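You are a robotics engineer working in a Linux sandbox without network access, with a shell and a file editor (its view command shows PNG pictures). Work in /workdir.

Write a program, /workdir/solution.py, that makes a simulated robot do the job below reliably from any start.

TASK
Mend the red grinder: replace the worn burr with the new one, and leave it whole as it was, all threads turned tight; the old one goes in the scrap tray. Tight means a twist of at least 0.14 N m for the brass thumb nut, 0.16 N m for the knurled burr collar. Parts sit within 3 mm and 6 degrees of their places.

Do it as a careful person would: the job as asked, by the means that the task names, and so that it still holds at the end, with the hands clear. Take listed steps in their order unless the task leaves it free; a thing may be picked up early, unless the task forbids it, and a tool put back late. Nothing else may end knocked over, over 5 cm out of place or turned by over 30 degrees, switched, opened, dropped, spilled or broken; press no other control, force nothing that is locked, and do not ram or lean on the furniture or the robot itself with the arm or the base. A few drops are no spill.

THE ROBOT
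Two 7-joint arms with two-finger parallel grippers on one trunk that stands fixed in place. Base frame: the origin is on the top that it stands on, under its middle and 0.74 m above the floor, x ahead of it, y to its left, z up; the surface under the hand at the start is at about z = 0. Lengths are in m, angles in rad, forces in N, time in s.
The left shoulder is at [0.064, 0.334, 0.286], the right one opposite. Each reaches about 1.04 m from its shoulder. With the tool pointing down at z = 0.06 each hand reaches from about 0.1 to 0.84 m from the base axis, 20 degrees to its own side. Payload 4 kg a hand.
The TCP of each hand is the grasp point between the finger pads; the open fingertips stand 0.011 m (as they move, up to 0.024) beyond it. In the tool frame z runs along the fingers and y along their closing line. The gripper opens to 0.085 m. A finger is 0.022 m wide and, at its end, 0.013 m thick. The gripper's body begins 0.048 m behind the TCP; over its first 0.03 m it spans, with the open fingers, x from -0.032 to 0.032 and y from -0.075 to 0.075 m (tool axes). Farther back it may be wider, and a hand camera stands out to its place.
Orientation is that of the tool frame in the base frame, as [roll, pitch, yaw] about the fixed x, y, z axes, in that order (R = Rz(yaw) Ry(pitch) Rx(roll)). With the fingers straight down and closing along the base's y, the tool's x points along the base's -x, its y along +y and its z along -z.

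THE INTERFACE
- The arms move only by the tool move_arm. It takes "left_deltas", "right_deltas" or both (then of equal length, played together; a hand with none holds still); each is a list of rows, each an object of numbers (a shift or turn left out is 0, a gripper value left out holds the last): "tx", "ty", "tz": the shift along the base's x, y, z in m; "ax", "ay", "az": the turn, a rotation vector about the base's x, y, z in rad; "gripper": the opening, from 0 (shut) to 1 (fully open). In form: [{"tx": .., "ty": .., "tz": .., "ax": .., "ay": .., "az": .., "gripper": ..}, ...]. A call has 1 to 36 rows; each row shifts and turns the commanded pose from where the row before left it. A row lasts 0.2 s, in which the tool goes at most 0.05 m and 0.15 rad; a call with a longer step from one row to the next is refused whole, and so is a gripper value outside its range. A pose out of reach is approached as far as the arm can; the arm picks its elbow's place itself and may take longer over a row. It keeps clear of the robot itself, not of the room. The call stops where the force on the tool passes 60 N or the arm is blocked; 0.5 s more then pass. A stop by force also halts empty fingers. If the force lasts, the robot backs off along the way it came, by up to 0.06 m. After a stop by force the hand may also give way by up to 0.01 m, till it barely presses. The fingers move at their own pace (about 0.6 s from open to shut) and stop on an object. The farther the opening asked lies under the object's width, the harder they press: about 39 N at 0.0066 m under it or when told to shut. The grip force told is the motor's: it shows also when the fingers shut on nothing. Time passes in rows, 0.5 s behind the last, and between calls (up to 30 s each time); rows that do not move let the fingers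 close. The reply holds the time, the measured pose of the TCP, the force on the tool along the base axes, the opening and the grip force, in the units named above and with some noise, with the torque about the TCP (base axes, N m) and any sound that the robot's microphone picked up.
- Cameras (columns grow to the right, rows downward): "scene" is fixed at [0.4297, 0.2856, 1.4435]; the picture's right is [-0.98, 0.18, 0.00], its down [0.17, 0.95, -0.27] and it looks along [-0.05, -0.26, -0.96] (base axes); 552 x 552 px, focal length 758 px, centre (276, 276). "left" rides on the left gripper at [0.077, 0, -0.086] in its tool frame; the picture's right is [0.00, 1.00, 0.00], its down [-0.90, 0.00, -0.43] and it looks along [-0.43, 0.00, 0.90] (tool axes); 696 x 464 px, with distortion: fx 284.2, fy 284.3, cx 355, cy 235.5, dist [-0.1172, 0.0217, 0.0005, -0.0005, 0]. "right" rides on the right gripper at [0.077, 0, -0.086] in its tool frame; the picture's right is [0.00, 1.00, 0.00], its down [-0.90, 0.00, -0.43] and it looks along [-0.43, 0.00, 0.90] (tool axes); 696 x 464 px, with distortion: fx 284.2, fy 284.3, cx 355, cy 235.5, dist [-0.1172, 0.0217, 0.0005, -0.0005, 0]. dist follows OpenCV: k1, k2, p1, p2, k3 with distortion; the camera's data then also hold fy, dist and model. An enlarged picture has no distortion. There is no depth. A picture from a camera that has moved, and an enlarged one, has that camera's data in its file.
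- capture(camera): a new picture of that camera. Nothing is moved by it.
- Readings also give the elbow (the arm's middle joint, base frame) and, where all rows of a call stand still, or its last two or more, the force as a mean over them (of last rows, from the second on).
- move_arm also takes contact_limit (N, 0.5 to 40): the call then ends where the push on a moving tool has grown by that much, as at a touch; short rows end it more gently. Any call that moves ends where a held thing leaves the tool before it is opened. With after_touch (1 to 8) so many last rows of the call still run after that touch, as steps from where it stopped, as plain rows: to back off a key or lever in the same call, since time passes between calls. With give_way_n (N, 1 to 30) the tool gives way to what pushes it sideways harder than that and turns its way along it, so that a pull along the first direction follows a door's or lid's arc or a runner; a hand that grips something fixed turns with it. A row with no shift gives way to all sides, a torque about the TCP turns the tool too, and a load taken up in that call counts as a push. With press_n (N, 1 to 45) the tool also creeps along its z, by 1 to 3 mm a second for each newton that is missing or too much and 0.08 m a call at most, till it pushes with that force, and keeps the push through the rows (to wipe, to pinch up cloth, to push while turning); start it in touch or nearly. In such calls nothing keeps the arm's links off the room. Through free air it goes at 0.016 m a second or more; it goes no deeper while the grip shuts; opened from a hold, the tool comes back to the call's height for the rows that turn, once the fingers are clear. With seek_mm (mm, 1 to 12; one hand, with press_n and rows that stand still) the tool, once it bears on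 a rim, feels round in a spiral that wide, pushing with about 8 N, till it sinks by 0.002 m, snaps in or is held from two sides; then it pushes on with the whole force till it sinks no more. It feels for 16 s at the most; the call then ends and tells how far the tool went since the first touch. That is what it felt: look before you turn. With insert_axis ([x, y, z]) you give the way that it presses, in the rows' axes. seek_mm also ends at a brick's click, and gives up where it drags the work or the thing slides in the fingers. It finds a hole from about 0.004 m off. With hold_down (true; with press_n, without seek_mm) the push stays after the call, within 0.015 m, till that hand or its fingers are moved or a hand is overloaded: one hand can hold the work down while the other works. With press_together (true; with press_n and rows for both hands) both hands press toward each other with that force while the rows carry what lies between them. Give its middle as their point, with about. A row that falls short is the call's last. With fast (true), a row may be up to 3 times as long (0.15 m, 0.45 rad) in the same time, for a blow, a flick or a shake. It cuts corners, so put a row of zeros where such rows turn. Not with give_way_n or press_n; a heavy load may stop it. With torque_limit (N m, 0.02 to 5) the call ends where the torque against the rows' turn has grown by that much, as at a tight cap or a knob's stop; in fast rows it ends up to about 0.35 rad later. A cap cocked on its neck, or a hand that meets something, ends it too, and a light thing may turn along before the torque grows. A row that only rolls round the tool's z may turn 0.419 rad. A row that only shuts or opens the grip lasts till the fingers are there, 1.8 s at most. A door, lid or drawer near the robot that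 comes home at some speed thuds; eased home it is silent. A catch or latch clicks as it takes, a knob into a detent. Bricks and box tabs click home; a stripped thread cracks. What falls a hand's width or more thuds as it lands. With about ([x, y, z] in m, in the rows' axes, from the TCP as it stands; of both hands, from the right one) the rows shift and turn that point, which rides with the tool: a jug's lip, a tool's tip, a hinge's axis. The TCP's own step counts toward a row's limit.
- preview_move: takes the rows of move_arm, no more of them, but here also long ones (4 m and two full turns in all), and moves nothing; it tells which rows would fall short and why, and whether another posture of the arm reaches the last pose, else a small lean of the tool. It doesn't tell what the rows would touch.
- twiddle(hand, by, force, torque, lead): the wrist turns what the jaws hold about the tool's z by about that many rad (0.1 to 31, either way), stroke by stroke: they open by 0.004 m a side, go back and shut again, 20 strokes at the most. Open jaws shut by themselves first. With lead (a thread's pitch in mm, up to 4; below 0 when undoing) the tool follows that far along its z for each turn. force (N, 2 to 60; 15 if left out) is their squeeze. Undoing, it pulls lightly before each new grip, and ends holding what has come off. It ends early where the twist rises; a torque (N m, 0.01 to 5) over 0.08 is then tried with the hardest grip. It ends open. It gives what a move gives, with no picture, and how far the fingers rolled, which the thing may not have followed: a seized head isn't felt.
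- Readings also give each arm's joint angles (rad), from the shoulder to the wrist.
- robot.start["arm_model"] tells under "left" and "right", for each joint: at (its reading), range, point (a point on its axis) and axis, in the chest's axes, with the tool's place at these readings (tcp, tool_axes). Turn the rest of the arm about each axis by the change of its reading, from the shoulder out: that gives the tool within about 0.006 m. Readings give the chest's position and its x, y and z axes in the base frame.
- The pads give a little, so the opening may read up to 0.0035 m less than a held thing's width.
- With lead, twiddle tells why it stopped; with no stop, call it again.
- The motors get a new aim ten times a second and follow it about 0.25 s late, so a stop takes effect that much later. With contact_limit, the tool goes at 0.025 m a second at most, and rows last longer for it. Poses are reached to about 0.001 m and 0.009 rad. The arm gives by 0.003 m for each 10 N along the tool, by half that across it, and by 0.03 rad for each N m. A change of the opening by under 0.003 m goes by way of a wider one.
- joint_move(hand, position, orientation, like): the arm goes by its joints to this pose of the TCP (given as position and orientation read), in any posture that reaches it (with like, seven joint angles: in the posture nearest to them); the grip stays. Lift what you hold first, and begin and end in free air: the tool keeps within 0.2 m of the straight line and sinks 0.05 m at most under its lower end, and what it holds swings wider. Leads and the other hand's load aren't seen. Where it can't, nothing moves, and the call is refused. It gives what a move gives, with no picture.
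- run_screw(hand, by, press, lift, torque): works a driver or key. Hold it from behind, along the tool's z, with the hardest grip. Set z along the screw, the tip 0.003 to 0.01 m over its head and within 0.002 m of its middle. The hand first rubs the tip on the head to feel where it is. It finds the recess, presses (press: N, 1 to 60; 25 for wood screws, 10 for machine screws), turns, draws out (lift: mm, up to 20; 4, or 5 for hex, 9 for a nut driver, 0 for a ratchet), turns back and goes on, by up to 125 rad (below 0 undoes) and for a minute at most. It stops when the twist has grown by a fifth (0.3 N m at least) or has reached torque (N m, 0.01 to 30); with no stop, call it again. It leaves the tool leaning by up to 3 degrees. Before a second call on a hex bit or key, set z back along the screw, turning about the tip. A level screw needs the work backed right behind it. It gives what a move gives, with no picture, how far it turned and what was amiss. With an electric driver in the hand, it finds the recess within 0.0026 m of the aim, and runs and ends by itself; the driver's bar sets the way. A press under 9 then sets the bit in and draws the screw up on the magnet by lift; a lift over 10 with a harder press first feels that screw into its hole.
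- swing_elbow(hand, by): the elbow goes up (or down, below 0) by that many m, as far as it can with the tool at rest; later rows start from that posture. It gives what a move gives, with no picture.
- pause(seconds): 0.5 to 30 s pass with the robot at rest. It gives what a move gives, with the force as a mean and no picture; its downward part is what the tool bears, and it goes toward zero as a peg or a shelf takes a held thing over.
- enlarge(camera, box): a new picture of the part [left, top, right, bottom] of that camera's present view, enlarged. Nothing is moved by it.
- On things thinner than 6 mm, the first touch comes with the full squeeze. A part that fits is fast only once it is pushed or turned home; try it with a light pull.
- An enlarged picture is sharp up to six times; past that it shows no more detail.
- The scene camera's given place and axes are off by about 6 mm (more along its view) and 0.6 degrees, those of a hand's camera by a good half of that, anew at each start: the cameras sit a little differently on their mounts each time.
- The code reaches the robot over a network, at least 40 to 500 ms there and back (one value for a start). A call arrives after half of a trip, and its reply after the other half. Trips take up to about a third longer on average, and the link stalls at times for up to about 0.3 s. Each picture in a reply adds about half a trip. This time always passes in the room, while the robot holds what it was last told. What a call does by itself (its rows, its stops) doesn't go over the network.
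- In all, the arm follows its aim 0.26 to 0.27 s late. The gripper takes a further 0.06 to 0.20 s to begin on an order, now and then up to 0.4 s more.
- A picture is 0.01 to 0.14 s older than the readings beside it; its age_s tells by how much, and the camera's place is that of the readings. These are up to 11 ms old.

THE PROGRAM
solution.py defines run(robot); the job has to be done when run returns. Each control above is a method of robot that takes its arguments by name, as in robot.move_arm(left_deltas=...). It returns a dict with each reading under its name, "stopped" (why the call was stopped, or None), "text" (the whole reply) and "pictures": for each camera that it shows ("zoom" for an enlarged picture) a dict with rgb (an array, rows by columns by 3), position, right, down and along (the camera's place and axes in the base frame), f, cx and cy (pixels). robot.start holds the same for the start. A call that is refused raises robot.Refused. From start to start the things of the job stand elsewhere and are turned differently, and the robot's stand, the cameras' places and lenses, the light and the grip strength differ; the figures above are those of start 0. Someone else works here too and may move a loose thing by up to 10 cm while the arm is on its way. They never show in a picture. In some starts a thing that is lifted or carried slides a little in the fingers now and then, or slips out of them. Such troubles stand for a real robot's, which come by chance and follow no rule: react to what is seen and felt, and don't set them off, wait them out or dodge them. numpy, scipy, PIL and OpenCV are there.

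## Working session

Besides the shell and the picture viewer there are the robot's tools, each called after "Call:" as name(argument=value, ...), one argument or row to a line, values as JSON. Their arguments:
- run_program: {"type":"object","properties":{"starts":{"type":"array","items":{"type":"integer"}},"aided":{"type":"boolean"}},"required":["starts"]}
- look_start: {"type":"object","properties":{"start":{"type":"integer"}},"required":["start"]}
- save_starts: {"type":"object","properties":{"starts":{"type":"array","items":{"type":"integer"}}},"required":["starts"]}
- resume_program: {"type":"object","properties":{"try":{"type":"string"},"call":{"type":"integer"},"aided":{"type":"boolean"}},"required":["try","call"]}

Start 0 reads:
time_s: 0.0
left_position: [0.37, 0.0681, 0.4545]
left_orientation: [3.142, 0.0, 3.141]
left_force: [-0.3, 0.8, 0.2]
left_ft_torque: [0.01, 0.0, 0.02]
left_opening: 0.0853
left_grasp_force: 0.1
left_joint angles: [0.85, 0.236, 0.22, 1.117, -0.052, 1.794, 2.492]
left_elbow: [0.1287, 0.2611, 0.694]
right_position: [0.323, -0.1928, 0.3914]
right_orientation: [3.141, 0.0, -3.141]
right_force: [-0.2, -0.2, 0.2]
right_ft_torque: [0.01, -0.01, 0.02]
right_opening: 0.0853
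right_grasp_force: 0.2
right_joint angles: [0.496, -0.042, 0.019, 1.63, 0.0, 1.553, 2.665]
right_elbow: [0.0429, -0.3459, 0.7084]
chest position: [0.0, -0.0, 0.2858]
chest axes: [[1.0, 0.0, 0.0], [0.0, 1.0, 0.0], [0.0, 0.0, 1.0]]
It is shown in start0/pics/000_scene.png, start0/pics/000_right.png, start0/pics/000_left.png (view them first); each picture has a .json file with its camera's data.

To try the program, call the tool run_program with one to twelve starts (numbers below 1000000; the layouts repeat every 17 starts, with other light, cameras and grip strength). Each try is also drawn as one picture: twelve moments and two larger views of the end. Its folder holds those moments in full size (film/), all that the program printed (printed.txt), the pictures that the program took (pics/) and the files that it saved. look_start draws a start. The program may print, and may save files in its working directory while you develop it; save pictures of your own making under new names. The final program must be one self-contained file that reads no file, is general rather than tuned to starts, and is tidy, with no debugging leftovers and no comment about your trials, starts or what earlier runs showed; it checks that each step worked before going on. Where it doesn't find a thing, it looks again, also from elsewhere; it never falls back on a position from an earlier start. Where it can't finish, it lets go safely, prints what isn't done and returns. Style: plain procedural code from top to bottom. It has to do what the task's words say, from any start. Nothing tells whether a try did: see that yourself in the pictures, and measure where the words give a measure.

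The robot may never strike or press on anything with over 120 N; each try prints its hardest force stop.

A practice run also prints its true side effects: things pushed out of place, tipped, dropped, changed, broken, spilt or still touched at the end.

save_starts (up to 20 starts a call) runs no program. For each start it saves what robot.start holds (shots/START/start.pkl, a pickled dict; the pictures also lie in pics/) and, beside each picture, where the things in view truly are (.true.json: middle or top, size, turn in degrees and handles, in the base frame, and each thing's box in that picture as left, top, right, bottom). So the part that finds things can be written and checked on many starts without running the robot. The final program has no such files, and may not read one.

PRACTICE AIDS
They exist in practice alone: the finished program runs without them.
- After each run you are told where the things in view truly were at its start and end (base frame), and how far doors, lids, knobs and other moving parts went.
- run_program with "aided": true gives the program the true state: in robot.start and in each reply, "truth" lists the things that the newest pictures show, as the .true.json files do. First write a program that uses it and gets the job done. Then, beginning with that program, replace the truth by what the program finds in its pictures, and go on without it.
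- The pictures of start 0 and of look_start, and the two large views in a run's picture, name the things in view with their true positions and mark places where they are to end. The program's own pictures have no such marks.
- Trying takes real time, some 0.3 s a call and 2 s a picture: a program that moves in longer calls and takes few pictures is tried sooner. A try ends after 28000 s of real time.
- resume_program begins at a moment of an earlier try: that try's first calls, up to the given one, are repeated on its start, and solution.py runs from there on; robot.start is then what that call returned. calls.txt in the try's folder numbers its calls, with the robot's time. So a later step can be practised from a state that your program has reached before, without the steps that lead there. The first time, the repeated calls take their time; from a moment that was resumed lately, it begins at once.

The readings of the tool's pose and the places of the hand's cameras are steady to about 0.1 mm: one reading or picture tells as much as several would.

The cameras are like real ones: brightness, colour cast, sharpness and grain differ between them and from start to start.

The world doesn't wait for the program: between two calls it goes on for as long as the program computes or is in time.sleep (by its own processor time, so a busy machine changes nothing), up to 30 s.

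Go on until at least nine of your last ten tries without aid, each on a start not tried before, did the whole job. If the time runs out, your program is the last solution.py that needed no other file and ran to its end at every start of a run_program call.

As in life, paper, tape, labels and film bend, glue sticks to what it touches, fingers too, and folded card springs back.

```bash
cd /workdir; ls -laR . | head -50; cat start0/pics/*.json; nproc; free -g; python3 -V; pip list 2>/dev/null
```

```text
.:
total 16
drwxr-xr-x  4 agent agent 4096 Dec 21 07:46 .
drwxr-xr-x 22 root  root  4096 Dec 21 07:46 ..
drwxr-xr-x  2 agent agent 4096 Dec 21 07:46 pics
drwxr-xr-x  3 agent agent 4096 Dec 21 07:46 start0

./pics:
total 8
drwxr-xr-x 2 agent agent 4096 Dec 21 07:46 .
drwxr-xr-x 4 agent agent 4096 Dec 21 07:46 ..

./start0:
total 12
drwxr-xr-x 3 agent agent 4096 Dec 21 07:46 .
drwxr-xr-x 4 agent agent 4096 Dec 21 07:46 ..
drwxr-xr-x 2 agent agent 4096 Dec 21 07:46 pics

./start0/pics:
total 1116
drwxr-xr-x 2 agent agent   4096 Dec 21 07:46 .
drwxr-xr-x 3 agent agent   4096 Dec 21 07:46 ..
-rw-r--r-- 1 agent agent    276 Jan  1  1970 000_left.json
-rw-r--r-- 1 agent agent 356336 Jan  1  1970 000_left.png
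-rw-r--r-- 1 agent agent    275 Jan  1  1970 000_right.json
-rw-r--r-- 1 agent agent 399527 Jan  1  1970 000_right.png
-rw-r--r-- 1 agent agent    198 Jan  1  1970 000_scene.json
-rw-r--r-- 1 agent agent 360459 Jan  1  1970 000_scene.png
{"position": [0.2927, 0.0679, 0.5408], "right": [-0.0005, 1.0, -0.0009], "down": [0.9031, 0.0008, 0.4295], "along": [0.4295, -0.0006, -0.9031], "f": 284.2, "cx": 355.0, "cy": 235.5, "fy": 284.3, "dist": [-0.1172, 0.0217, 0.0005, -0.0005, 0], "model": "radial", "age_s": 0.032}{"position": [0.2459, -0.1936, 0.4778], "right": [-0.0001, 1.0, -0.0006], "down": [0.903, 0.0004, 0.4297], "along": [0.4297, -0.0005, -0.903], "f": 284.2, "cx": 355.0, "cy": 235.5, "fy": 284.3, "dist": [-0.1172, 0.0217, 0.0005, -0.0005, 0], "model": "radial", "age_s": 0.033}{"position": [0.4297, 0.2856, 1.4435], "right": [-0.9844, 0.1758, 0.0], "down": [0.1695, 0.9491, -0.2653], "along": [-0.0466, -0.2611, -0.9642], "f": 758.3, "cx": 276.0, "cy": 276.0, "age_s": 0.108}2
               total        used        free      shared  buff/cache   available
Mem:               3           0           3           0           0           3
Swap:              0           0           0
Python 3.13.15
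```

View /workdir/start0/pics/000_scene.png

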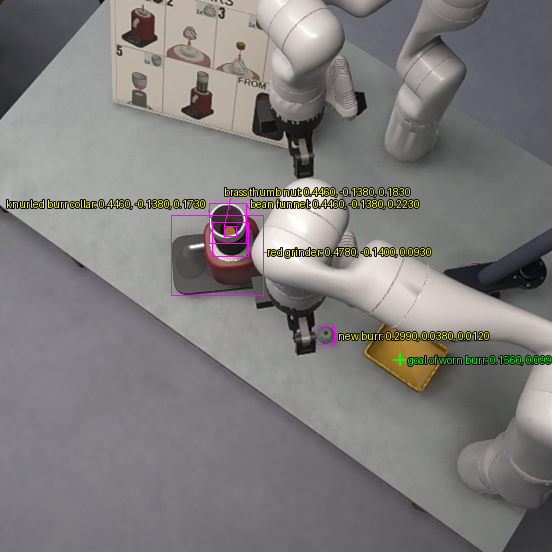

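View /workdir/start0/pics/000_right.png

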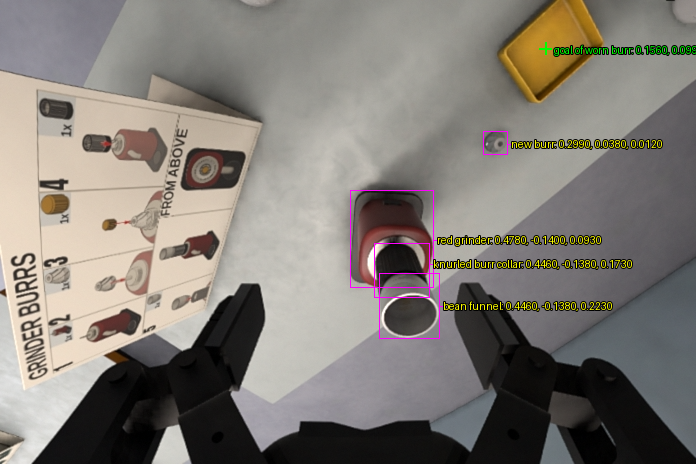

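View /workdir/start0/pics/000_left.png

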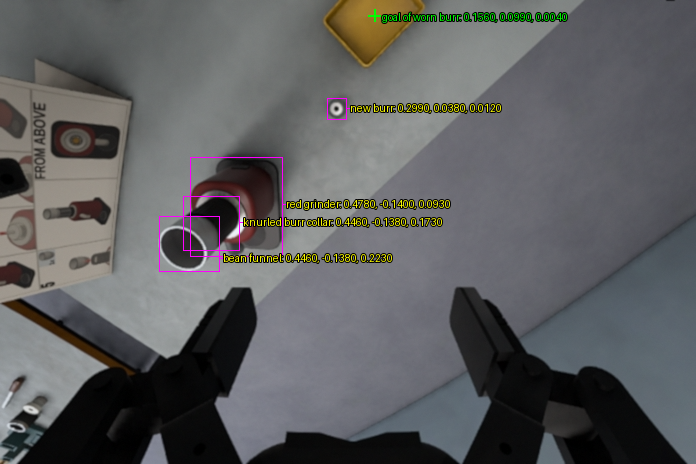

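Call:
save_starts(
  starts=[0,1,2,3,4,5,6,7,8,9,10,11,12,13,14,15,16],
)

```text
shots/0: start.pkl, pics/000_scene.true.json, pics/000_right.true.json, pics/000_left.true.json
shots/1: start.pkl, pics/000_scene.true.json, pics/000_right.true.json, pics/000_left.true.json
shots/2: start.pkl, pics/000_scene.true.json, pics/000_right.true.json, pics/000_left.true.json
shots/3: start.pkl, pics/000_scene.true.json, pics/000_right.true.json, pics/000_left.true.json
shots/4: start.pkl, pics/000_scene.true.json, pics/000_right.true.json, pics/000_left.true.json
shots/5: start.pkl, pics/000_scene.true.json, pics/000_right.true.json, pics/000_left.true.json
shots/6: start.pkl, pics/000_scene.true.json, pics/000_right.true.json, pics/000_left.true.json
shots/7: start.pkl, pics/000_scene.true.json, pics/000_right.true.json, pics/000_left.true.json
shots/8: start.pkl, pics/000_scene.true.json, pics/000_right.true.json, pics/000_left.true.json
shots/9: start.pkl, pics/000_scene.true.json, pics/000_right.true.json, pics/000_left.true.json
shots/10: start.pkl, pics/000_scene.true.json, pics/000_right.true.json, pics/000_left.true.json
shots/11: start.pkl, pics/000_scene.true.json, pics/000_right.true.json, pics/000_left.true.json
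shots/12: start.pkl, pics/000_scene.true.json, pics/000_right.true.json, pics/000_left.true.json
shots/13: start.pkl, pics/000_scene.true.json, pics/000_right.true.json, pics/000_left.true.json
shots/14: start.pkl, pics/000_scene.true.json, pics/000_right.true.json, pics/000_left.true.json
shots/15: start.pkl, pics/000_scene.true.json, pics/000_right.true.json, pics/000_left.true.json
shots/16: start.pkl, pics/000_scene.true.json, pics/000_right.true.json, pics/000_left.true.json
```

```bash
cd /workdir; ls shots/0 shots/0/pics; cat shots/0/pics/000_scene.true.json; echo; cat shots/0/pics/000_right.true.json; echo; python3 -c "
import pickle
s=pickle.load(open('shots/0/start.pkl','rb'))
for k,v in s.items():
    if k=='pictures':
        for c,p in v.items():
            print(c,{kk:(vv.shape if hasattr(vv,'shape') and kk=='rgb' else vv) for kk,vv in p.items()})
    else: print(k,repr(v))
"; python3 -c "import cv2,scipy,numpy,PIL;print(cv2.__version__,scipy.__version__,numpy.__version__,PIL.__version__)"; python3 -c "import matplotlib"
```

```text
shots/0:
pics
start.pkl

shots/0/pics:
000_left.json
000_left.png
000_left.true.json
000_right.json
000_right.png
000_right.true.json
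000_scene.json
000_scene.png
000_scene.true.json
{"time_s": 0.0, "things": [{"name": "red grinder", "centre": [0.478, -0.14, 0.093], "size": [0.12, 0.187, 0.186], "yaw": 86.0, "tilt": 0, "foot_top_z": [0.0, 0.186], "box": [171, 215, 263, 295]}, {"name": "new burr", "centre": [0.299, 0.038, 0.012], "size": [0.034, 0.034, 0.024], "yaw": -159.0, "tilt": 0, "foot_top_z": [0.0, 0.024], "box": [317, 326, 334, 344]}, {"name": "bean funnel", "centre": [0.446, -0.138, 0.223], "size": [0.06, 0.06, 0.056], "yaw": 86.0, "tilt": 0, "foot_top_z": [0.195, 0.251], "box": [209, 203, 246, 243]}, {"name": "brass thumb nut", "centre": [0.446, -0.138, 0.183], "size": [0.021, 0.021, 0.015], "yaw": 86.0, "tilt": 0, "foot_top_z": [0.176, 0.191], "box": [224, 226, 236, 236]}, {"name": "knurled burr collar", "centre": [0.446, -0.138, 0.173], "size": [0.06, 0.06, 0.066], "yaw": 86.0, "tilt": 0, "foot_top_z": [0.14, 0.206], "box": [212, 222, 248, 256]}, {"name": "scrap", "top": [0.156, 0.099, 0.004], "size": [0.124, 0.094], "yaw": 135.0}]}
{"time_s": 0.0, "things": [{"name": "red grinder", "centre": [0.478, -0.14, 0.093], "size": [0.12, 0.187, 0.186], "yaw": 86.0, "tilt": 0, "foot_top_z": [0.0, 0.186], "box": [350, 190, 433, 287]}, {"name": "new burr", "centre": [0.299, 0.038, 0.012], "size": [0.034, 0.034, 0.024], "yaw": -159.0, "tilt": 0, "foot_top_z": [0.0, 0.024], "box": [483, 131, 507, 154]}, {"name": "bean funnel", "centre": [0.446, -0.138, 0.223], "size": [0.06, 0.06, 0.056], "yaw": 86.0, "tilt": 0, "foot_top_z": [0.195, 0.251], "box": [379, 273, 439, 338]}, {"name": "brass thumb nut", "centre": [0.446, -0.138, 0.183], "size": [0.021, 0.021, 0.015], "yaw": 86.0, "tilt": 0, "foot_top_z": [0.176, 0.191]}, {"name": "knurled burr collar", "centre": [0.446, -0.138, 0.173], "size": [0.06, 0.06, 0.066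], "yaw": 86.0, "tilt": 0, "foot_top_z": [0.14, 0.206], "box": [374, 243, 429, 297]}, {"name": "scrap", "top": [0.156, 0.099, 0.004], "size": [0.124, 0.094], "yaw": 135.0}]}
stopped None
text 'time_s: 0.0\nleft_position: [0.37, 0.0681, 0.4545]\nleft_orientation: [3.142, 0.0, 3.141]\nleft_force: [-0.3, 0.8, 0.2]\nleft_ft_torque: [0.01, 0.0, 0.02]\nleft_opening: 0.0853\nleft_grasp_force: 0.1\nleft_joint angles: [0.85, 0.236, 0.22, 1.117, -0.052, 1.794, 2.492]\nleft_elbow: [0.1287, 0.2611, 0.694]\nright_position: [0.323, -0.1928, 0.3914]\nright_orientation: [3.141, 0.0, -3.141]\nright_force: [-0.2, -0.2, 0.2]\nright_ft_torque: [0.01, -0.01, 0.02]\nright_opening: 0.0853\nright_grasp_force: 0.2\nright_joint angles: [0.496, -0.042, 0.019, 1.63, 0.0, 1.553, 2.665]\nright_elbow: [0.0429, -0.3459, 0.7084]\nchest position: [0.0, -0.0, 0.2858]\nchest axes: [[1.0, 0.0, 0.0], [0.0, 1.0, 0.0], [0.0, 0.0, 1.0]]'
time_s 0.0
left_position [0.37, 0.0681, 0.4545]
left_orientation [3.142, 0.0, 3.141]
left_force [-0.3, 0.8, 0.2]
left_ft_torque [0.01, 0.0, 0.02]
left_opening 0.0853
left_grasp_force 0.1
left_joint angles [0.85, 0.236, 0.22, 1.117, -0.052, 1.794, 2.492]
left_elbow [0.1287, 0.2611, 0.694]
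right_position [0.323, -0.1928, 0.3914]
right_orientation [3.141, 0.0, -3.141]
right_force [-0.2, -0.2, 0.2]
right_ft_torque [0.01, -0.01, 0.02]
right_opening 0.0853
right_grasp_force 0.2
right_joint angles [0.496, -0.042, 0.019, 1.63, 0.0, 1.553, 2.665]
right_elbow [0.0429, -0.3459, 0.7084]
chest position [0.0, -0.0, 0.2858]
chest axes [[1.0, 0.0, 0.0], [0.0, 1.0, 0.0], [0.0, 0.0, 1.0]]
scene {'position': array([0.4297, 0.2856, 1.4435]), 'right': array([-0.9844,  0.1758,  0.    ]), 'down': array([ 0.1695,  0.9491, -0.2653]), 'along': array([-0.0466, -0.2611, -0.9642]), 'f': 758.3, 'cx': 276.0, 'cy': 276.0, 'age_s': 0.108, 'rgb': (552, 552, 3)}
right {'position': array([ 0.2459, -0.1936,  0.4778]), 'right': array([-1.e-04,  1.e+00, -6.e-04]), 'down': array([9.030e-01, 4.000e-04, 4.297e-01]), 'along': array([ 4.297e-01, -5.000e-04, -9.030e-01]), 'f': 284.2, 'cx': 355.0, 'cy': 235.5, 'fy': 284.3, 'dist': array([-0.1172,  0.0217,  0.0005, -0.0005,  0.    ]), 'model': 'radial', 'age_s': 0.033, 'rgb': (464, 696, 3)}
left {'position': array([0.2927, 0.0679, 0.5408]), 'right': array([-5.e-04,  1.e+00, -9.e-04]), 'down': array([9.031e-01, 8.000e-04, 4.295e-01]), 'along': array([ 4.295e-01, -6.000e-04, -9.031e-01]), 'f': 284.2, 'cx': 355.0, 'cy': 235.5, 'fy': 284.3, 'dist': array([-0.1172,  0.0217,  0.0005, -0.0005,  0.    ]), 'model': 'radial', 'age_s': 0.032, 'rgb': (464, 696, 3)}
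arm_model {'left': {'at': [0.85067, 0.2351, 0.21921, 1.11788, -0.05219, 1.7935, 2.49268], 'range': [[-3.05433, 3.05433], [-2.19911, 2.19911], [-3.05433, 3.05433], [0.03491, 2.53073], [-3.05433, 3.05433], [-2.04204, 2.04204], [-3.05433, 3.05433]], 'point': [[0.06, 0.33, -0.1283], [0.064, 0.3335, 0.0], [0.1012, 0.3009, 0.2046], [0.1297, 0.2589, 0.4089], [0.2879, 0.131, 0.4547], [0.3701, 0.0684, 0.4781], [0.37, 0.0682, 0.3106]], 'axis': [[0.0, 0.0, -1.0], [0.7518, 0.6594, 0.0], [0.1536, -0.1752, 0.9725], [0.5943, 0.8027, 0.0507], [0.7771, -0.5893, 0.2211], [0.6043, 0.7968, -0.0002], [0.0, -0.0003, -1.0]], 'slides': [False, False, False, False, False, False, False], 'tcp': [0.37, 0.0682, 0.1686], 'tool_axes': [[-1.0, 0.0, 0.0], [0.0, 1.0, -0.0003], [0.0, -0.0003, -1.0]]}, 'right': {'at': [0.49567, -0.04259, 0.01833, 1.62996, 0.0007, 1.55422, 2.66425], 'range': [[-3.05433, 3.05433], [-2.19911, 2.19911], [-3.05433, 3.05433], [0.03491, 2.53073], [-3.05433, 3.05433], [-2.04204, 2.04204], [-3.05433, 3.05433]], 'point': [[0.06, -0.33, -0.1283], [0.0626, -0.3347, 0.0], [0.0577, -0.3446, 0.2102], [0.0469, -0.3432, 0.4204], [0.2291, -0.2418, 0.417], [0.3231, -0.193, 0.4152], [0.323, -0.1928, 0.2478]], 'axis': [[0.0, 0.0, 1.0], [-0.4756, 0.8797, 0.0], [0.0375, 0.0203, -0.9991], [-0.4593, 0.8883, 0.0008], [-0.8881, -0.4593, 0.0165], [-0.4593, 0.8883, 0.0], [0.0, -0.0001, 1.0]], 'slides': [False, False, False, False, False, False, False], 'tcp': [0.323, -0.1928, 0.1057], 'tool_axes': [[-1.0, 0.0001, 0.0], [0.0001, 1.0, 0.0001], [0.0, 0.0001, -1.0]]}}
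4.12.0 1.16.1 2.3.5 12.3.0Traceback (most recent call last):
  File "<string>", line 1, in <module>
    import matplotlib
ModuleNotFoundError: No module named 'matplotlib'
```

```bash
cd /workdir; mkdir -p v; python3 -c "
import pickle,numpy as np,cv2
ims=[]
for i in range(17):
    s=pickle.load(open(f'shots/{i}/start.pkl','rb'))
    im=s['pictures']['scene']['rgb'][:,:,::-1].copy()
    cv2.putText(im,str(i),(10,30),0,1,(0,255,255),2)
    ims.append(im)
ims.append(ims[0]*0)
for k in range(2):
    cv2.imwrite(f'v/scenes{k}.png',np.vstack([np.hstack(ims[k*9+r*3:k*9+r*3+3]) for r in range(3)]))
"
```

```text
(no output)
```

View /workdir/v/scenes0.png

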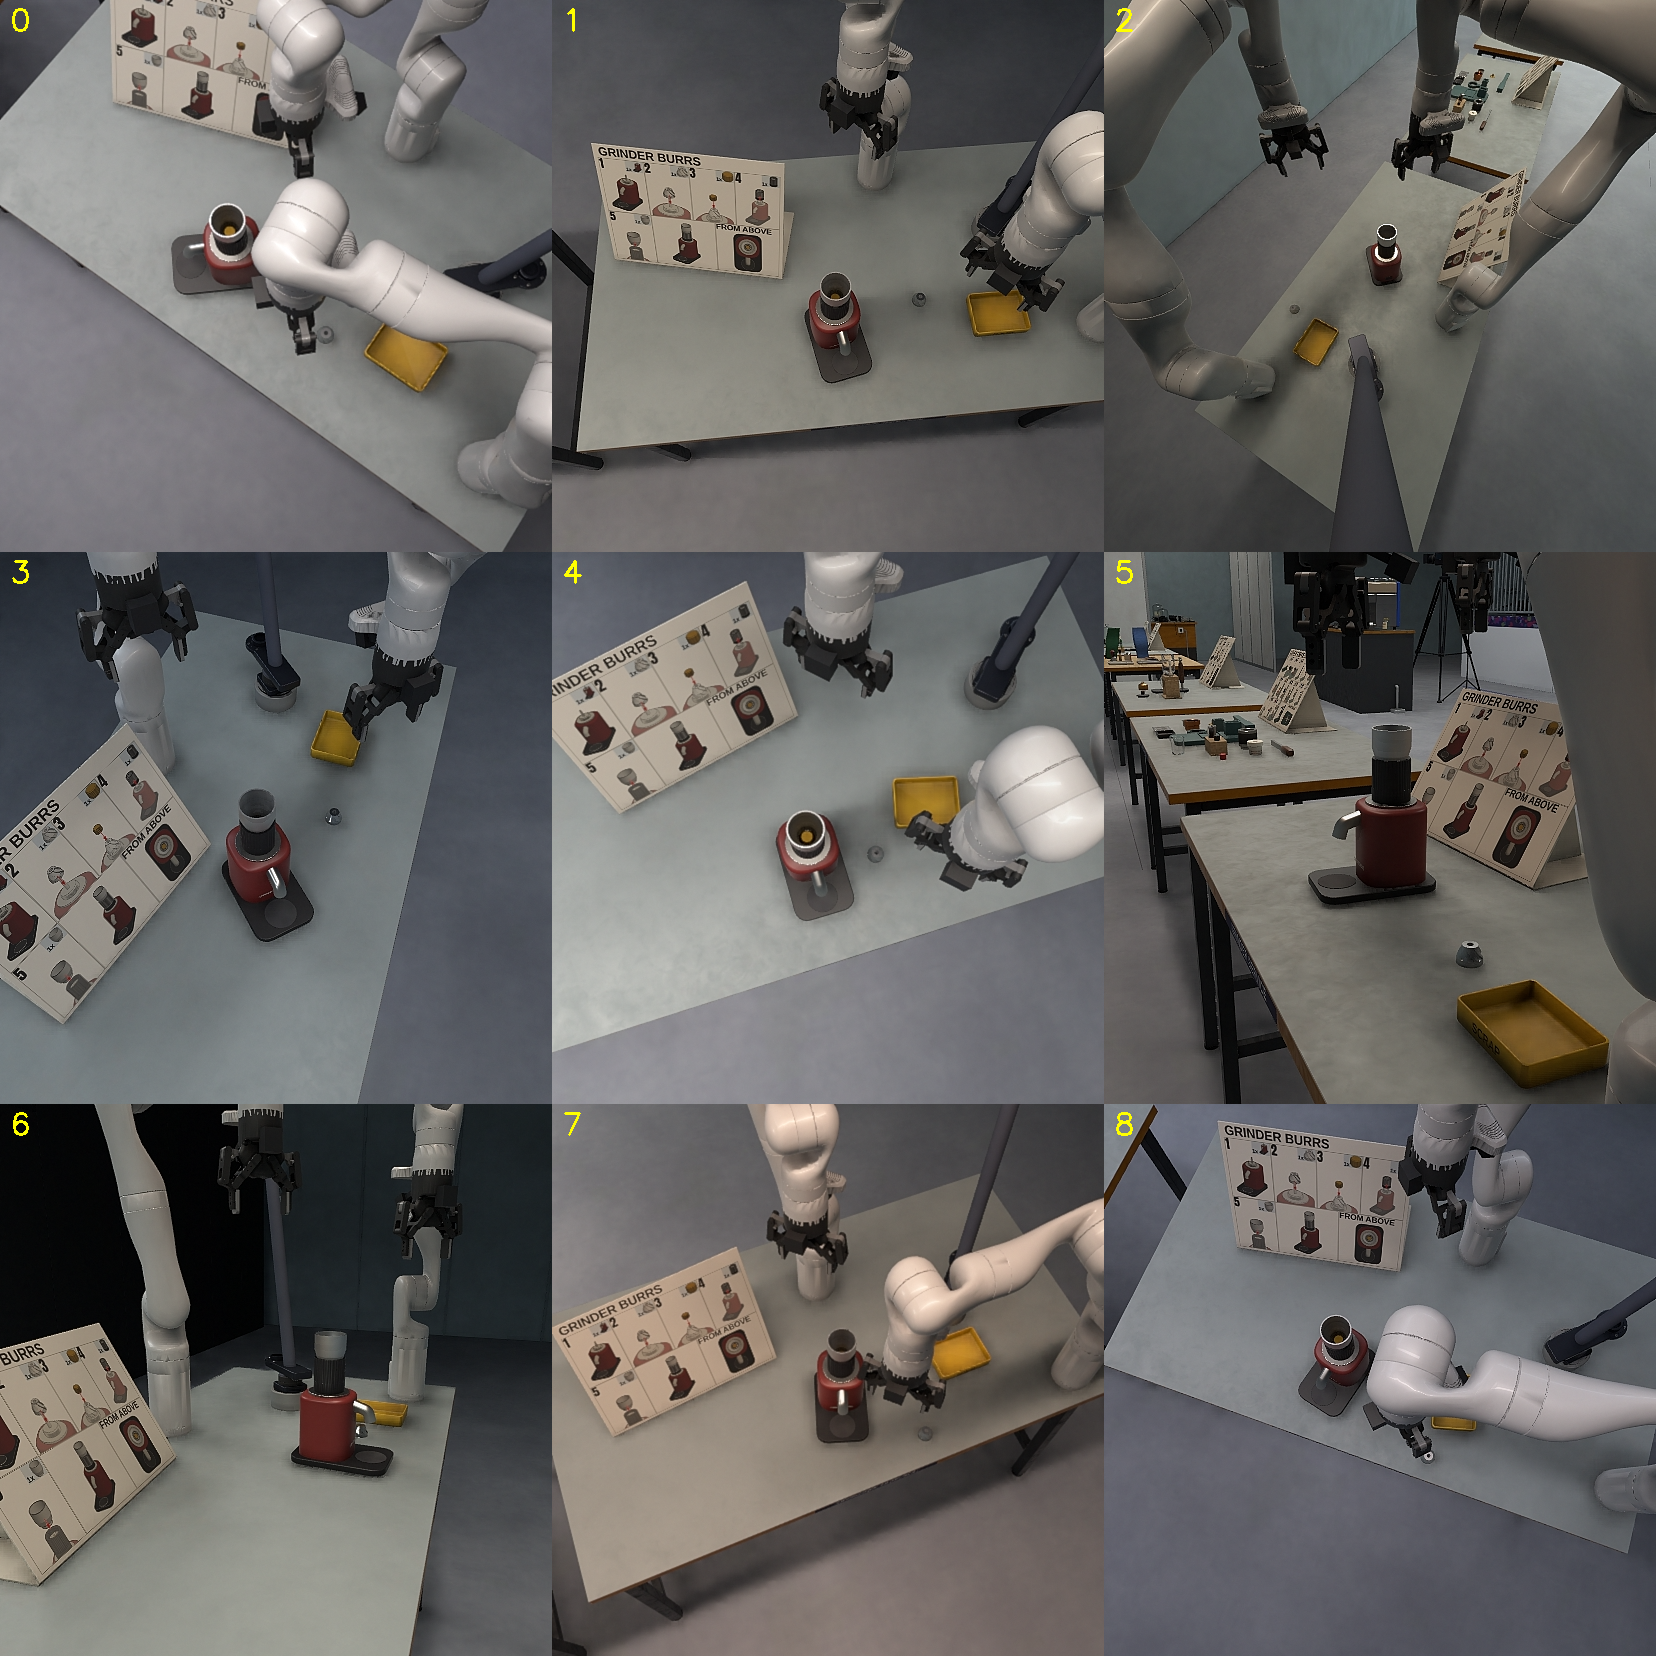

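View /workdir/v/scenes1.png

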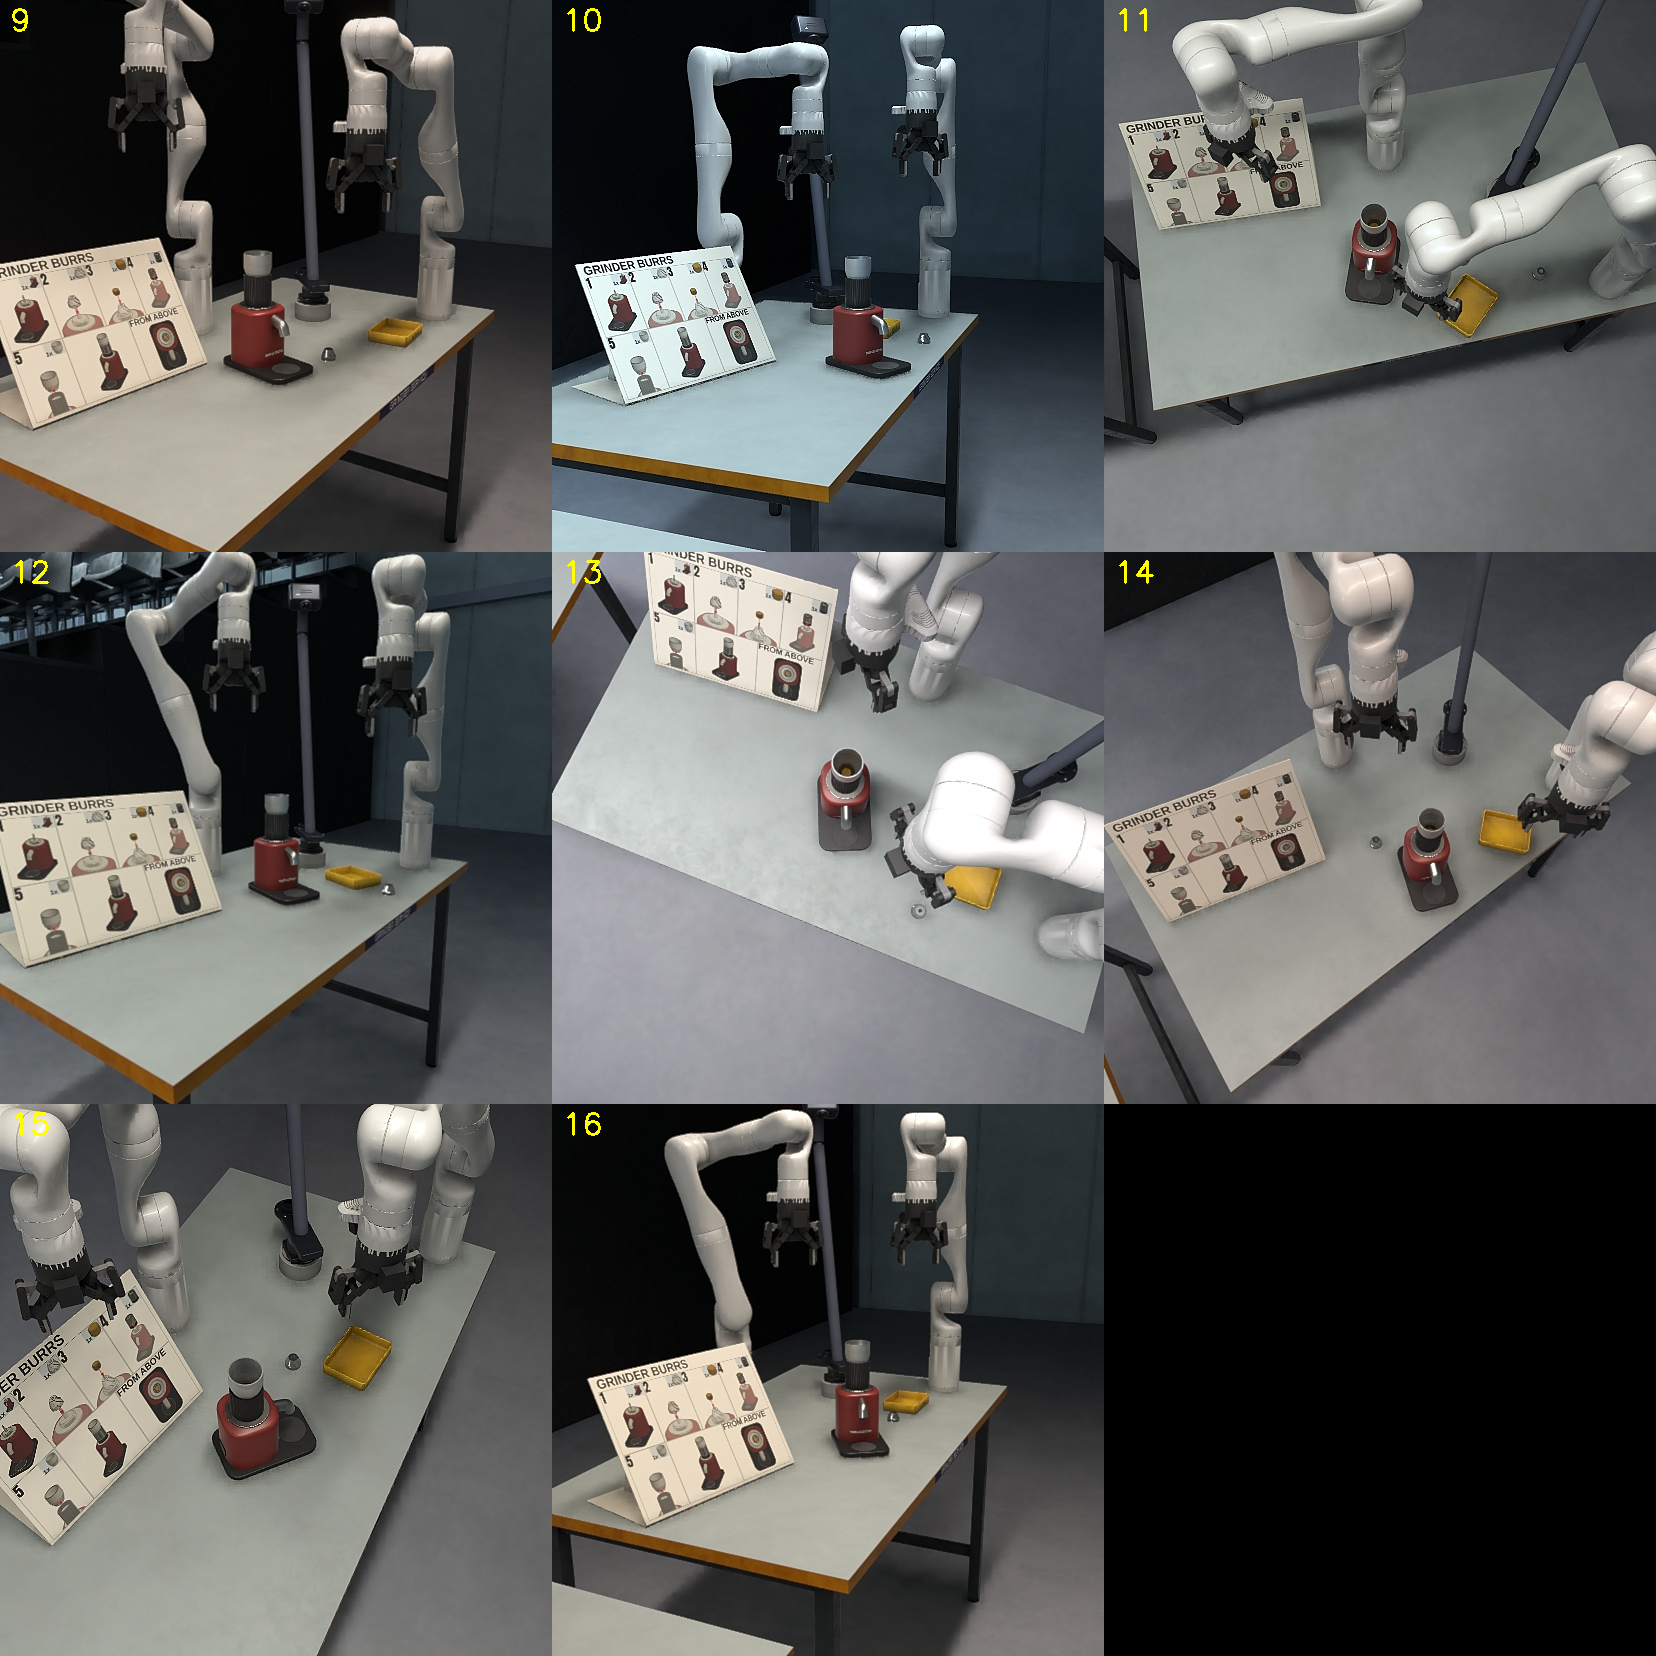

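```bash
cd /workdir; python3 -c "
import json,pickle
for i in range(17):
    T={}
    for c in ['scene','left','right']:
        for t in json.load(open(f'shots/{i}/pics/000_{c}.true.json'))['things']:
            T.setdefault(t['name'],t)
    s=pickle.load(open(f'shots/{i}/start.pkl','rb'))
    print('==',i,s['left_position'],s['right_position'],s['chest position'],s['pictures']['scene']['position'])
    for n,t in T.items(): print('   ',n,t.get('centre',t.get('top')),t['size'],t['yaw'],t.get('foot_top_z'))
"
```

```text
== 0 [0.37, 0.0681, 0.4545] [0.323, -0.1928, 0.3914] [0.0, -0.0, 0.2858] [0.4297 0.2856 1.4435]
    red grinder [0.478, -0.14, 0.093] [0.12, 0.187, 0.186] 86.0 [0.0, 0.186]
    new burr [0.299, 0.038, 0.012] [0.034, 0.034, 0.024] -159.0 [0.0, 0.024]
    bean funnel [0.446, -0.138, 0.223] [0.06, 0.06, 0.056] 86.0 [0.195, 0.251]
    brass thumb nut [0.446, -0.138, 0.183] [0.021, 0.021, 0.015] 86.0 [0.176, 0.191]
    knurled burr collar [0.446, -0.138, 0.173] [0.06, 0.06, 0.066] 86.0 [0.14, 0.206]
    scrap [0.156, 0.099, 0.004] [0.124, 0.094] 135.0 None
== 1 [0.3632, 0.0977, 0.4226] [0.2866, -0.2436, 0.4339] [0.0001, -0.0001, 0.2858] [0.7795 0.0934 1.1519]
    red grinder [0.481, -0.116, 0.093] [0.12, 0.187, 0.186] 146.0 [0.0, 0.186]
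    new burr [0.277, -0.029, 0.012] [0.034, 0.034, 0.024] 162.0 [0.0, 0.024]
    bean funnel [0.463, -0.142, 0.223] [0.06, 0.06, 0.056] 146.0 [0.195, 0.251]
    brass thumb nut [0.463, -0.142, 0.183] [0.021, 0.021, 0.015] 146.0 [0.176, 0.191]
    knurled burr collar [0.463, -0.142, 0.173] [0.06, 0.06, 0.066] 146.0 [0.14, 0.206]
    scrap [0.191, 0.134, 0.004] [0.124, 0.094] 135.0 None
== 2 [0.4598, 0.0098, 0.408] [0.3672, -0.2771, 0.3964] [-0.0001, -0.0001, 0.2858] [-0.0972 -0.0209  0.8012]
    red grinder [0.344, -0.179, 0.093] [0.12, 0.187, 0.186] 85.0 [0.0, 0.186]
    new burr [0.262, 0.192, 0.012] [0.034, 0.034, 0.024] 51.0 [0.0, 0.024]
    bean funnel [0.313, -0.176, 0.223] [0.06, 0.06, 0.056] 85.0 [0.195, 0.251]
    brass thumb nut [0.313, -0.176, 0.183] [0.021, 0.021, 0.015] 85.0 [0.176, 0.191]
    knurled burr collar [0.313, -0.176, 0.173] [0.06, 0.06, 0.066] 85.0 [0.14, 0.206]
    worn burr [0.313, -0.176, 0.164] [0.034, 0.034, 0.024] 85.0 [0.152, 0.176]
    scrap [0.12, 0.134, 0.004] [0.124, 0.094] 135.0 None
    leaflet [0.3, -0.559, 0.133] [0.42, 0.193, 0.265] 140.0 [0.0, 0.265]
== 3 [0.4571, -0.0501, 0.3624] [0.2998, -0.3487, 0.4711] [0.0002, 0.0002, 0.2858] [ 0.9194 -0.48    0.9786]
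    red grinder [0.461, -0.253, 0.093] [0.12, 0.187, 0.186] 91.0 [0.0, 0.186]
    new burr [0.369, -0.053, 0.012] [0.034, 0.034, 0.024] 69.0 [0.0, 0.024]
    bean funnel [0.43, -0.253, 0.223] [0.06, 0.06, 0.056] 91.0 [0.195, 0.251]
    knurled burr collar [0.43, -0.253, 0.173] [0.06, 0.06, 0.066] 91.0 [0.14, 0.206]
    scrap [0.191, 0.064, 0.004] [0.124, 0.094] 135.0 None
    leaflet [0.341, -0.534, 0.133] [0.42, 0.193, 0.265] 121.0 [0.0, 0.265]
== 4 [0.4579, 0.0439, 0.3624] [0.3126, -0.2093, 0.399] [-0.0, -0.0002, 0.2859] [ 0.6344 -0.0519  1.0769]
    red grinder [0.52, -0.142, 0.093] [0.12, 0.187, 0.186] 134.0 [0.0, 0.186]
    new burr [0.434, -0.049, 0.012] [0.034, 0.034, 0.024] 15.0 [0.0, 0.024]
    bean funnel [0.497, -0.164, 0.223] [0.06, 0.06, 0.056] 134.0 [0.195, 0.251]
    brass thumb nut [0.497, -0.164, 0.183] [0.021, 0.021, 0.015] 134.0 [0.176, 0.191]
    knurled burr collar [0.497, -0.164, 0.173] [0.06, 0.06, 0.066] 134.0 [0.14, 0.206]
    worn burr [0.497, -0.164, 0.164] [0.034, 0.034, 0.024] 134.0 [0.152, 0.176]
    scrap [0.294, -0.007, 0.004] [0.124, 0.094] -60.0 None
    scrap tray [0.294, -0.007, 0.014] [0.13, 0.1, 0.028] -60.0 [0.0, 0.028]
    leaflet [0.375, -0.519, 0.133] [0.42, 0.193, 0.265] 149.0 [0.0, 0.265]
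== 5 [0.4574, -0.0491, 0.3623] [0.4119, -0.4877, 0.3933] [0.0001, -0.0001, 0.2859] [0.1093 0.6869 0.4159]
    red grinder [0.499, -0.257, 0.093] [0.12, 0.187, 0.186] 131.0 [0.0, 0.186]
    new burr [0.291, -0.078, 0.012] [0.034, 0.034, 0.024] 137.0 [0.0, 0.024]
    bean funnel [0.476, -0.278, 0.223] [0.06, 0.06, 0.056] 131.0 [0.195, 0.251]
    knurled burr collar [0.476, -0.278, 0.173] [0.06, 0.06, 0.066] 131.0 [0.14, 0.206]
    scrap [0.191, 0.064, 0.004] [0.124, 0.094] 135.0 None
    leaflet [0.363, -0.545, 0.133] [0.42, 0.193, 0.265] 141.0 [0.0, 0.265]
== 6 [0.3585, 0.1137, 0.3977] [0.3089, -0.2146, 0.4757] [-0.0, 0.0001, 0.2858] [ 1.2055 -0.6027  0.4291]
    red grinder [0.366, -0.065, 0.093] [0.12, 0.187, 0.186] 133.0 [0.0, 0.186]
    new burr [0.261, 0.046, 0.012] [0.034, 0.034, 0.024] 61.0 [0.0, 0.024]
    bean funnel [0.343, -0.087, 0.223] [0.06, 0.06, 0.056] 133.0 [0.195, 0.251]
    brass thumb nut [0.343, -0.087, 0.183] [0.021, 0.021, 0.015] 133.0 [0.176, 0.191]
    knurled burr collar [0.343, -0.087, 0.173] [0.06, 0.06, 0.066] 133.0 [0.14, 0.206]
    scrap [0.18, 0.15, 0.004] [0.124, 0.094] -136.0 None
    scrap tray [0.18, 0.15, 0.014] [0.13, 0.1, 0.028] -136.0 [0.0, 0.028]
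== 7 [0.4599, -0.0008, 0.3852] [0.2864, -0.2436, 0.4364] [0.0, -0.0001, 0.2859] [0.955  0.0738 1.4306]
    red grinder [0.349, -0.146, 0.093] [0.12, 0.187, 0.186] 115.0 [0.0, 0.186]
    new burr [0.341, 0.059, 0.012] [0.034, 0.034, 0.024] -152.0 [0.0, 0.024]
    bean funnel [0.32, -0.16, 0.223] [0.06, 0.06, 0.056] 115.0 [0.195, 0.251]
    brass thumb nut [0.32, -0.16, 0.183] [0.021, 0.021, 0.015] 115.0 [0.176, 0.191]
    knurled burr collar [0.32, -0.16, 0.173] [0.06, 0.06, 0.066] 115.0 [0.14, 0.206]
    scrap [0.12, 0.064, 0.004] [0.124, 0.094] 135.0 None
== 8 [0.4594, 0.0149, 0.3622] [0.2788, -0.2527, 0.4362] [-0.0001, -0.0, 0.2859] [0.5355 0.1059 1.1048]
    red grinder [0.514, -0.182, 0.093] [0.12, 0.187, 0.186] 122.0 [0.0, 0.186]
    new burr [0.407, 0.082, 0.012] [0.034, 0.034, 0.024] 104.0 [0.0, 0.024]
    bean funnel [0.487, -0.198, 0.223] [0.06, 0.06, 0.056] 122.0 [0.195, 0.251]
    brass thumb nut [0.487, -0.198, 0.183] [0.021, 0.021, 0.015] 122.0 [0.176, 0.191]
    knurled burr collar [0.487, -0.198, 0.173] [0.06, 0.06, 0.066] 122.0 [0.14, 0.206]
    scrap [0.296, -0.004, 0.004] [0.124, 0.094] -120.0 None
    scrap tray [0.296, -0.004, 0.014] [0.13, 0.1, 0.028] -120.0 [0.0, 0.028]
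== 9 [0.4587, -0.0306, 0.362] [0.3241, -0.4361, 0.4727] [0.0001, 0.0, 0.2859] [ 1.6711 -0.4661  0.5242]
    red grinder [0.358, -0.2, 0.093] [0.12, 0.187, 0.186] 122.0 [0.0, 0.186]
    new burr [0.324, -0.052, 0.012] [0.034, 0.034, 0.024] -19.0 [0.0, 0.024]
    bean funnel [0.332, -0.216, 0.223] [0.06, 0.06, 0.056] 122.0 [0.195, 0.251]
    knurled burr collar [0.332, -0.216, 0.173] [0.06, 0.06, 0.066] 122.0 [0.14, 0.206]
    scrap [0.212, 0.156, 0.004] [0.124, 0.094] 138.0 None
    leaflet [0.362, -0.548, 0.133] [0.42, 0.193, 0.265] 128.0 [0.0, 0.265]
== 10 [0.3658, 0.0883, 0.4403] [0.3229, -0.1929, 0.3896] [0.0002, 0.0001, 0.2857] [ 1.9843 -0.8957  0.4856]
    red grinder [0.486, -0.117, 0.093] [0.12, 0.187, 0.186] 108.0 [0.0, 0.186]
    new burr [0.339, 0.123, 0.012] [0.034, 0.034, 0.024] 30.0 [0.0, 0.024]
    bean funnel [0.456, -0.127, 0.223] [0.06, 0.06, 0.056] 108.0 [0.195, 0.251]
    knurled burr collar [0.456, -0.127, 0.173] [0.06, 0.06, 0.066] 108.0 [0.14, 0.206]
    scrap [0.191, 0.064, 0.004] [0.124, 0.094] 135.0 None
    leaflet [0.356, -0.521, 0.133] [0.42, 0.193, 0.265] 116.0 [0.0, 0.265]
== 11 [0.4597, 0.0078, 0.3624] [0.4252, -0.4149, 0.4257] [-0.0001, 0.0001, 0.2857] [0.8031 0.137  1.5163]
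    red grinder [0.344, -0.183, 0.093] [0.12, 0.187, 0.186] 114.0 [0.0, 0.186]
    new burr [0.132, 0.176, 0.012] [0.034, 0.034, 0.024] -8.0 [0.0, 0.024]
    bean funnel [0.316, -0.196, 0.223] [0.06, 0.06, 0.056] 114.0 [0.195, 0.251]
    brass thumb nut [0.316, -0.196, 0.183] [0.021, 0.021, 0.015] 114.0 [0.176, 0.191]
    knurled burr collar [0.316, -0.196, 0.173] [0.06, 0.06, 0.066] 114.0 [0.14, 0.206]
    scrap [0.305, 0.066, 0.004] [0.124, 0.094] 177.0 None
    scrap tray [0.305, 0.066, 0.014] [0.13, 0.1, 0.028] 177.0 [0.0, 0.028]
    leaflet [0.342, -0.611, 0.133] [0.42, 0.193, 0.265] 132.0 [0.0, 0.265]
== 12 [0.456, 0.0608, 0.4069] [0.2715, -0.2601, 0.4666] [-0.0001, -0.0, 0.2859] [ 1.436  -0.3567  0.3718]
    red grinder [0.283, -0.14, 0.093] [0.12, 0.187, 0.186] 114.0 [0.0, 0.186]
    new burr [0.323, 0.131, 0.012] [0.034, 0.034, 0.024] 2.0 [0.0, 0.024]
    bean funnel [0.254, -0.152, 0.223] [0.06, 0.06, 0.056] 114.0 [0.195, 0.251]
    brass thumb nut [0.254, -0.152, 0.183] [0.021, 0.021, 0.015] 114.0 [0.176, 0.191]
    knurled burr collar [0.254, -0.152, 0.173] [0.06, 0.06, 0.066] 114.0 [0.14, 0.206]
    worn burr [0.254, -0.152, 0.164] [0.034, 0.034, 0.024] 114.0 [0.152, 0.176]
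    scrap [0.208, 0.072, 0.004] [0.124, 0.094] -156.0 None
== 13 [0.3665, 0.0847, 0.4168] [0.3163, -0.2039, 0.4311] [-0.0, -0.0001, 0.2856] [0.5364 0.1418 1.2051]
    red grinder [0.378, -0.118, 0.093] [0.12, 0.187, 0.186] 158.0 [0.0, 0.186]
    new burr [0.318, 0.157, 0.012] [0.034, 0.034, 0.024] -38.0 [0.0, 0.024]
    bean funnel [0.366, -0.147, 0.223] [0.06, 0.06, 0.056] 158.0 [0.195, 0.251]
    brass thumb nut [0.366, -0.147, 0.183] [0.021, 0.021, 0.015] 158.0 [0.176, 0.191]
    knurled burr collar [0.366, -0.147, 0.173] [0.06, 0.06, 0.066] 158.0 [0.14, 0.206]
    scrap [0.191, 0.134, 0.004] [0.124, 0.094] 135.0 None
    scrap tray [0.191, 0.134, 0.014] [0.13, 0.1, 0.028] 135.0 [0.0, 0.028]
== 14 [0.4218, 0.1832, 0.3623] [0.3394, -0.1621, 0.4489] [0.0001, 0.0, 0.2858] [ 0.8696 -0.0802  1.1412]
    red grinder [0.401, -0.025, 0.093] [0.12, 0.187, 0.186] 113.0 [0.0, 0.186]
    new burr [0.329, -0.17, 0.012] [0.034, 0.034, 0.024] 47.0 [0.0, 0.024]
    bean funnel [0.372, -0.037, 0.223] [0.06, 0.06, 0.056] 113.0 [0.195, 0.251]
    brass thumb nut [0.372, -0.037, 0.183] [0.021, 0.021, 0.015] 113.0 [0.176, 0.191]
    knurled burr collar [0.372, -0.037, 0.173] [0.06, 0.06, 0.066] 113.0 [0.14, 0.206]
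    scrap [0.253, 0.171, 0.004] [0.124, 0.094] -96.0 None
    scrap tray [0.253, 0.171, 0.014] [0.13, 0.1, 0.028] -96.0 [0.0, 0.028]
== 15 [0.4565, -0.056, 0.3626] [0.3772, -0.5009, 0.4061] [-0.0, 0.0001, 0.2857] [ 1.1554 -0.4691  1.2405]
    red grinder [0.435, -0.234, 0.093] [0.12, 0.187, 0.186] -175.0 [0.0, 0.186]
    new burr [0.269, -0.115, 0.012] [0.034, 0.034, 0.024] -178.0 [0.0, 0.024]
    bean funnel [0.437, -0.266, 0.223] [0.06, 0.06, 0.056] -175.0 [0.195, 0.251]
    knurled burr collar [0.437, -0.266, 0.173] [0.06, 0.06, 0.066] -175.0 [0.14, 0.206]
    scrap [0.307, 0.016, 0.004] [0.124, 0.094] -51.0 None
    leaflet [0.319, -0.54, 0.133] [0.42, 0.193, 0.265] 125.0 [0.0, 0.265]
    scrap tray [0.307, 0.016, 0.014] [0.13, 0.1, 0.028] -51.0 [0.0, 0.028]
== 16 [0.37, 0.0687, 0.4366] [0.2959, -0.2321, 0.4395] [-0.0, -0.0, 0.2859] [ 2.0531 -0.8239  0.6343]
    red grinder [0.439, -0.118, 0.093] [0.12, 0.187, 0.186] 77.0 [0.0, 0.186]
    new burr [0.29, 0.046, 0.012] [0.034, 0.034, 0.024] -40.0 [0.0, 0.024]
    bean funnel [0.408, -0.111, 0.223] [0.06, 0.06, 0.056] 77.0 [0.195, 0.251]
    knurled burr collar [0.408, -0.111, 0.173] [0.06, 0.06, 0.066] 77.0 [0.14, 0.206]
    scrap [0.191, 0.134, 0.004] [0.124, 0.094] 135.0 None
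```

```bash
cd /workdir; cat > lib0.py <<'EOF'
import numpy as np, cv2, pickle
from scipy.spatial.transform import Rotation as Rot
S={}
def note(r):
    S['r']=r
    return r
def pose(h):
    r=S['r']
    return np.array(r[h+'_position']), Rot.from_euler('xyz',r[h+'_orientation'])
def down(yaw=0.0):
    return Rot.from_euler('z',yaw)*Rot.from_matrix(np.diag([-1.,1,-1]))
def go(robot,h,p,R=None,grip=None,step=0.04,**kw):
    p0,R0=pose(h)
    if R is None: R=R0
    d=np.array(p)-p0; w=(R*R0.inv()).as_rotvec()
    n=max(1,int(np.ceil(max(np.linalg.norm(d)/step,np.linalg.norm(w)/0.14))))
    row=dict(tx=d[0]/n,ty=d[1]/n,tz=d[2]/n,ax=w[0]/n,ay=w[1]/n,az=w[2]/n)
    row={k:float(v) for k,v in row.items()}
    if grip is not None: row['gripper']=grip
    while n>0:
        k=min(n,36); n-=k
        r=note(robot.move_arm(**{h+'_deltas':[row]*k},**kw))
        if r['stopped']: print('STOP',r['stopped']); break
    return r
def truth(r):
    t=r['truth']
    if isinstance(t,dict): t=t['things']
    return {x['name']:x for x in t}
EOF
cat lib0.py > solution.py; cat >> solution.py <<'EOF'
def run(robot):
    note(robot.start)
    print(robot.start['truth'])
    T=truth(robot.start)
    r=robot.enlarge(camera='scene',box=[30,130,250,290]); print(r['text'], r.keys(), {k:v for k,v in r['pictures']['zoom'].items() if k!='rgb'})
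    for b in ([40,150,140,220],[130,150,240,230],[40,205,140,275],[130,210,240,280]):
        robot.enlarge(camera='scene',box=b)
    g=np.array(T['bean funnel']['centre'])
    r=go(robot,'left',[0.3,0.3,0.4]); print(r['text'], r['pictures'].keys())
    r=go(robot,'right',[g[0],g[1],0.40]); print(r['text'])
    robot.capture(camera='right')
    r=go(robot,'right',[g[0],g[1],0.30]); print(r['text'])
    robot.capture(camera='right')
    r=go(robot,'right',[g[0]+0.077,g[1],0.30]); print(r['text'])
    robot.capture(camera='right')
    robot.enlarge(camera='right',box=[255,20,455,200])
    b=np.array(T['new burr']['centre'])
    r=go(robot,'right',[b[0],b[1],0.32]); 
    r=go(robot,'right',[b[0],b[1],0.08]); 
    robot.capture(camera='right')
    robot.enlarge(camera='right',box=[305,190,405,290])
    r=go(robot,'right',[b[0]+0.077,b[1],0.05]); 
    robot.capture(camera='right')
    robot.enlarge(camera='right',box=[295,40,415,160])
EOF
```

```text
(no output)
```

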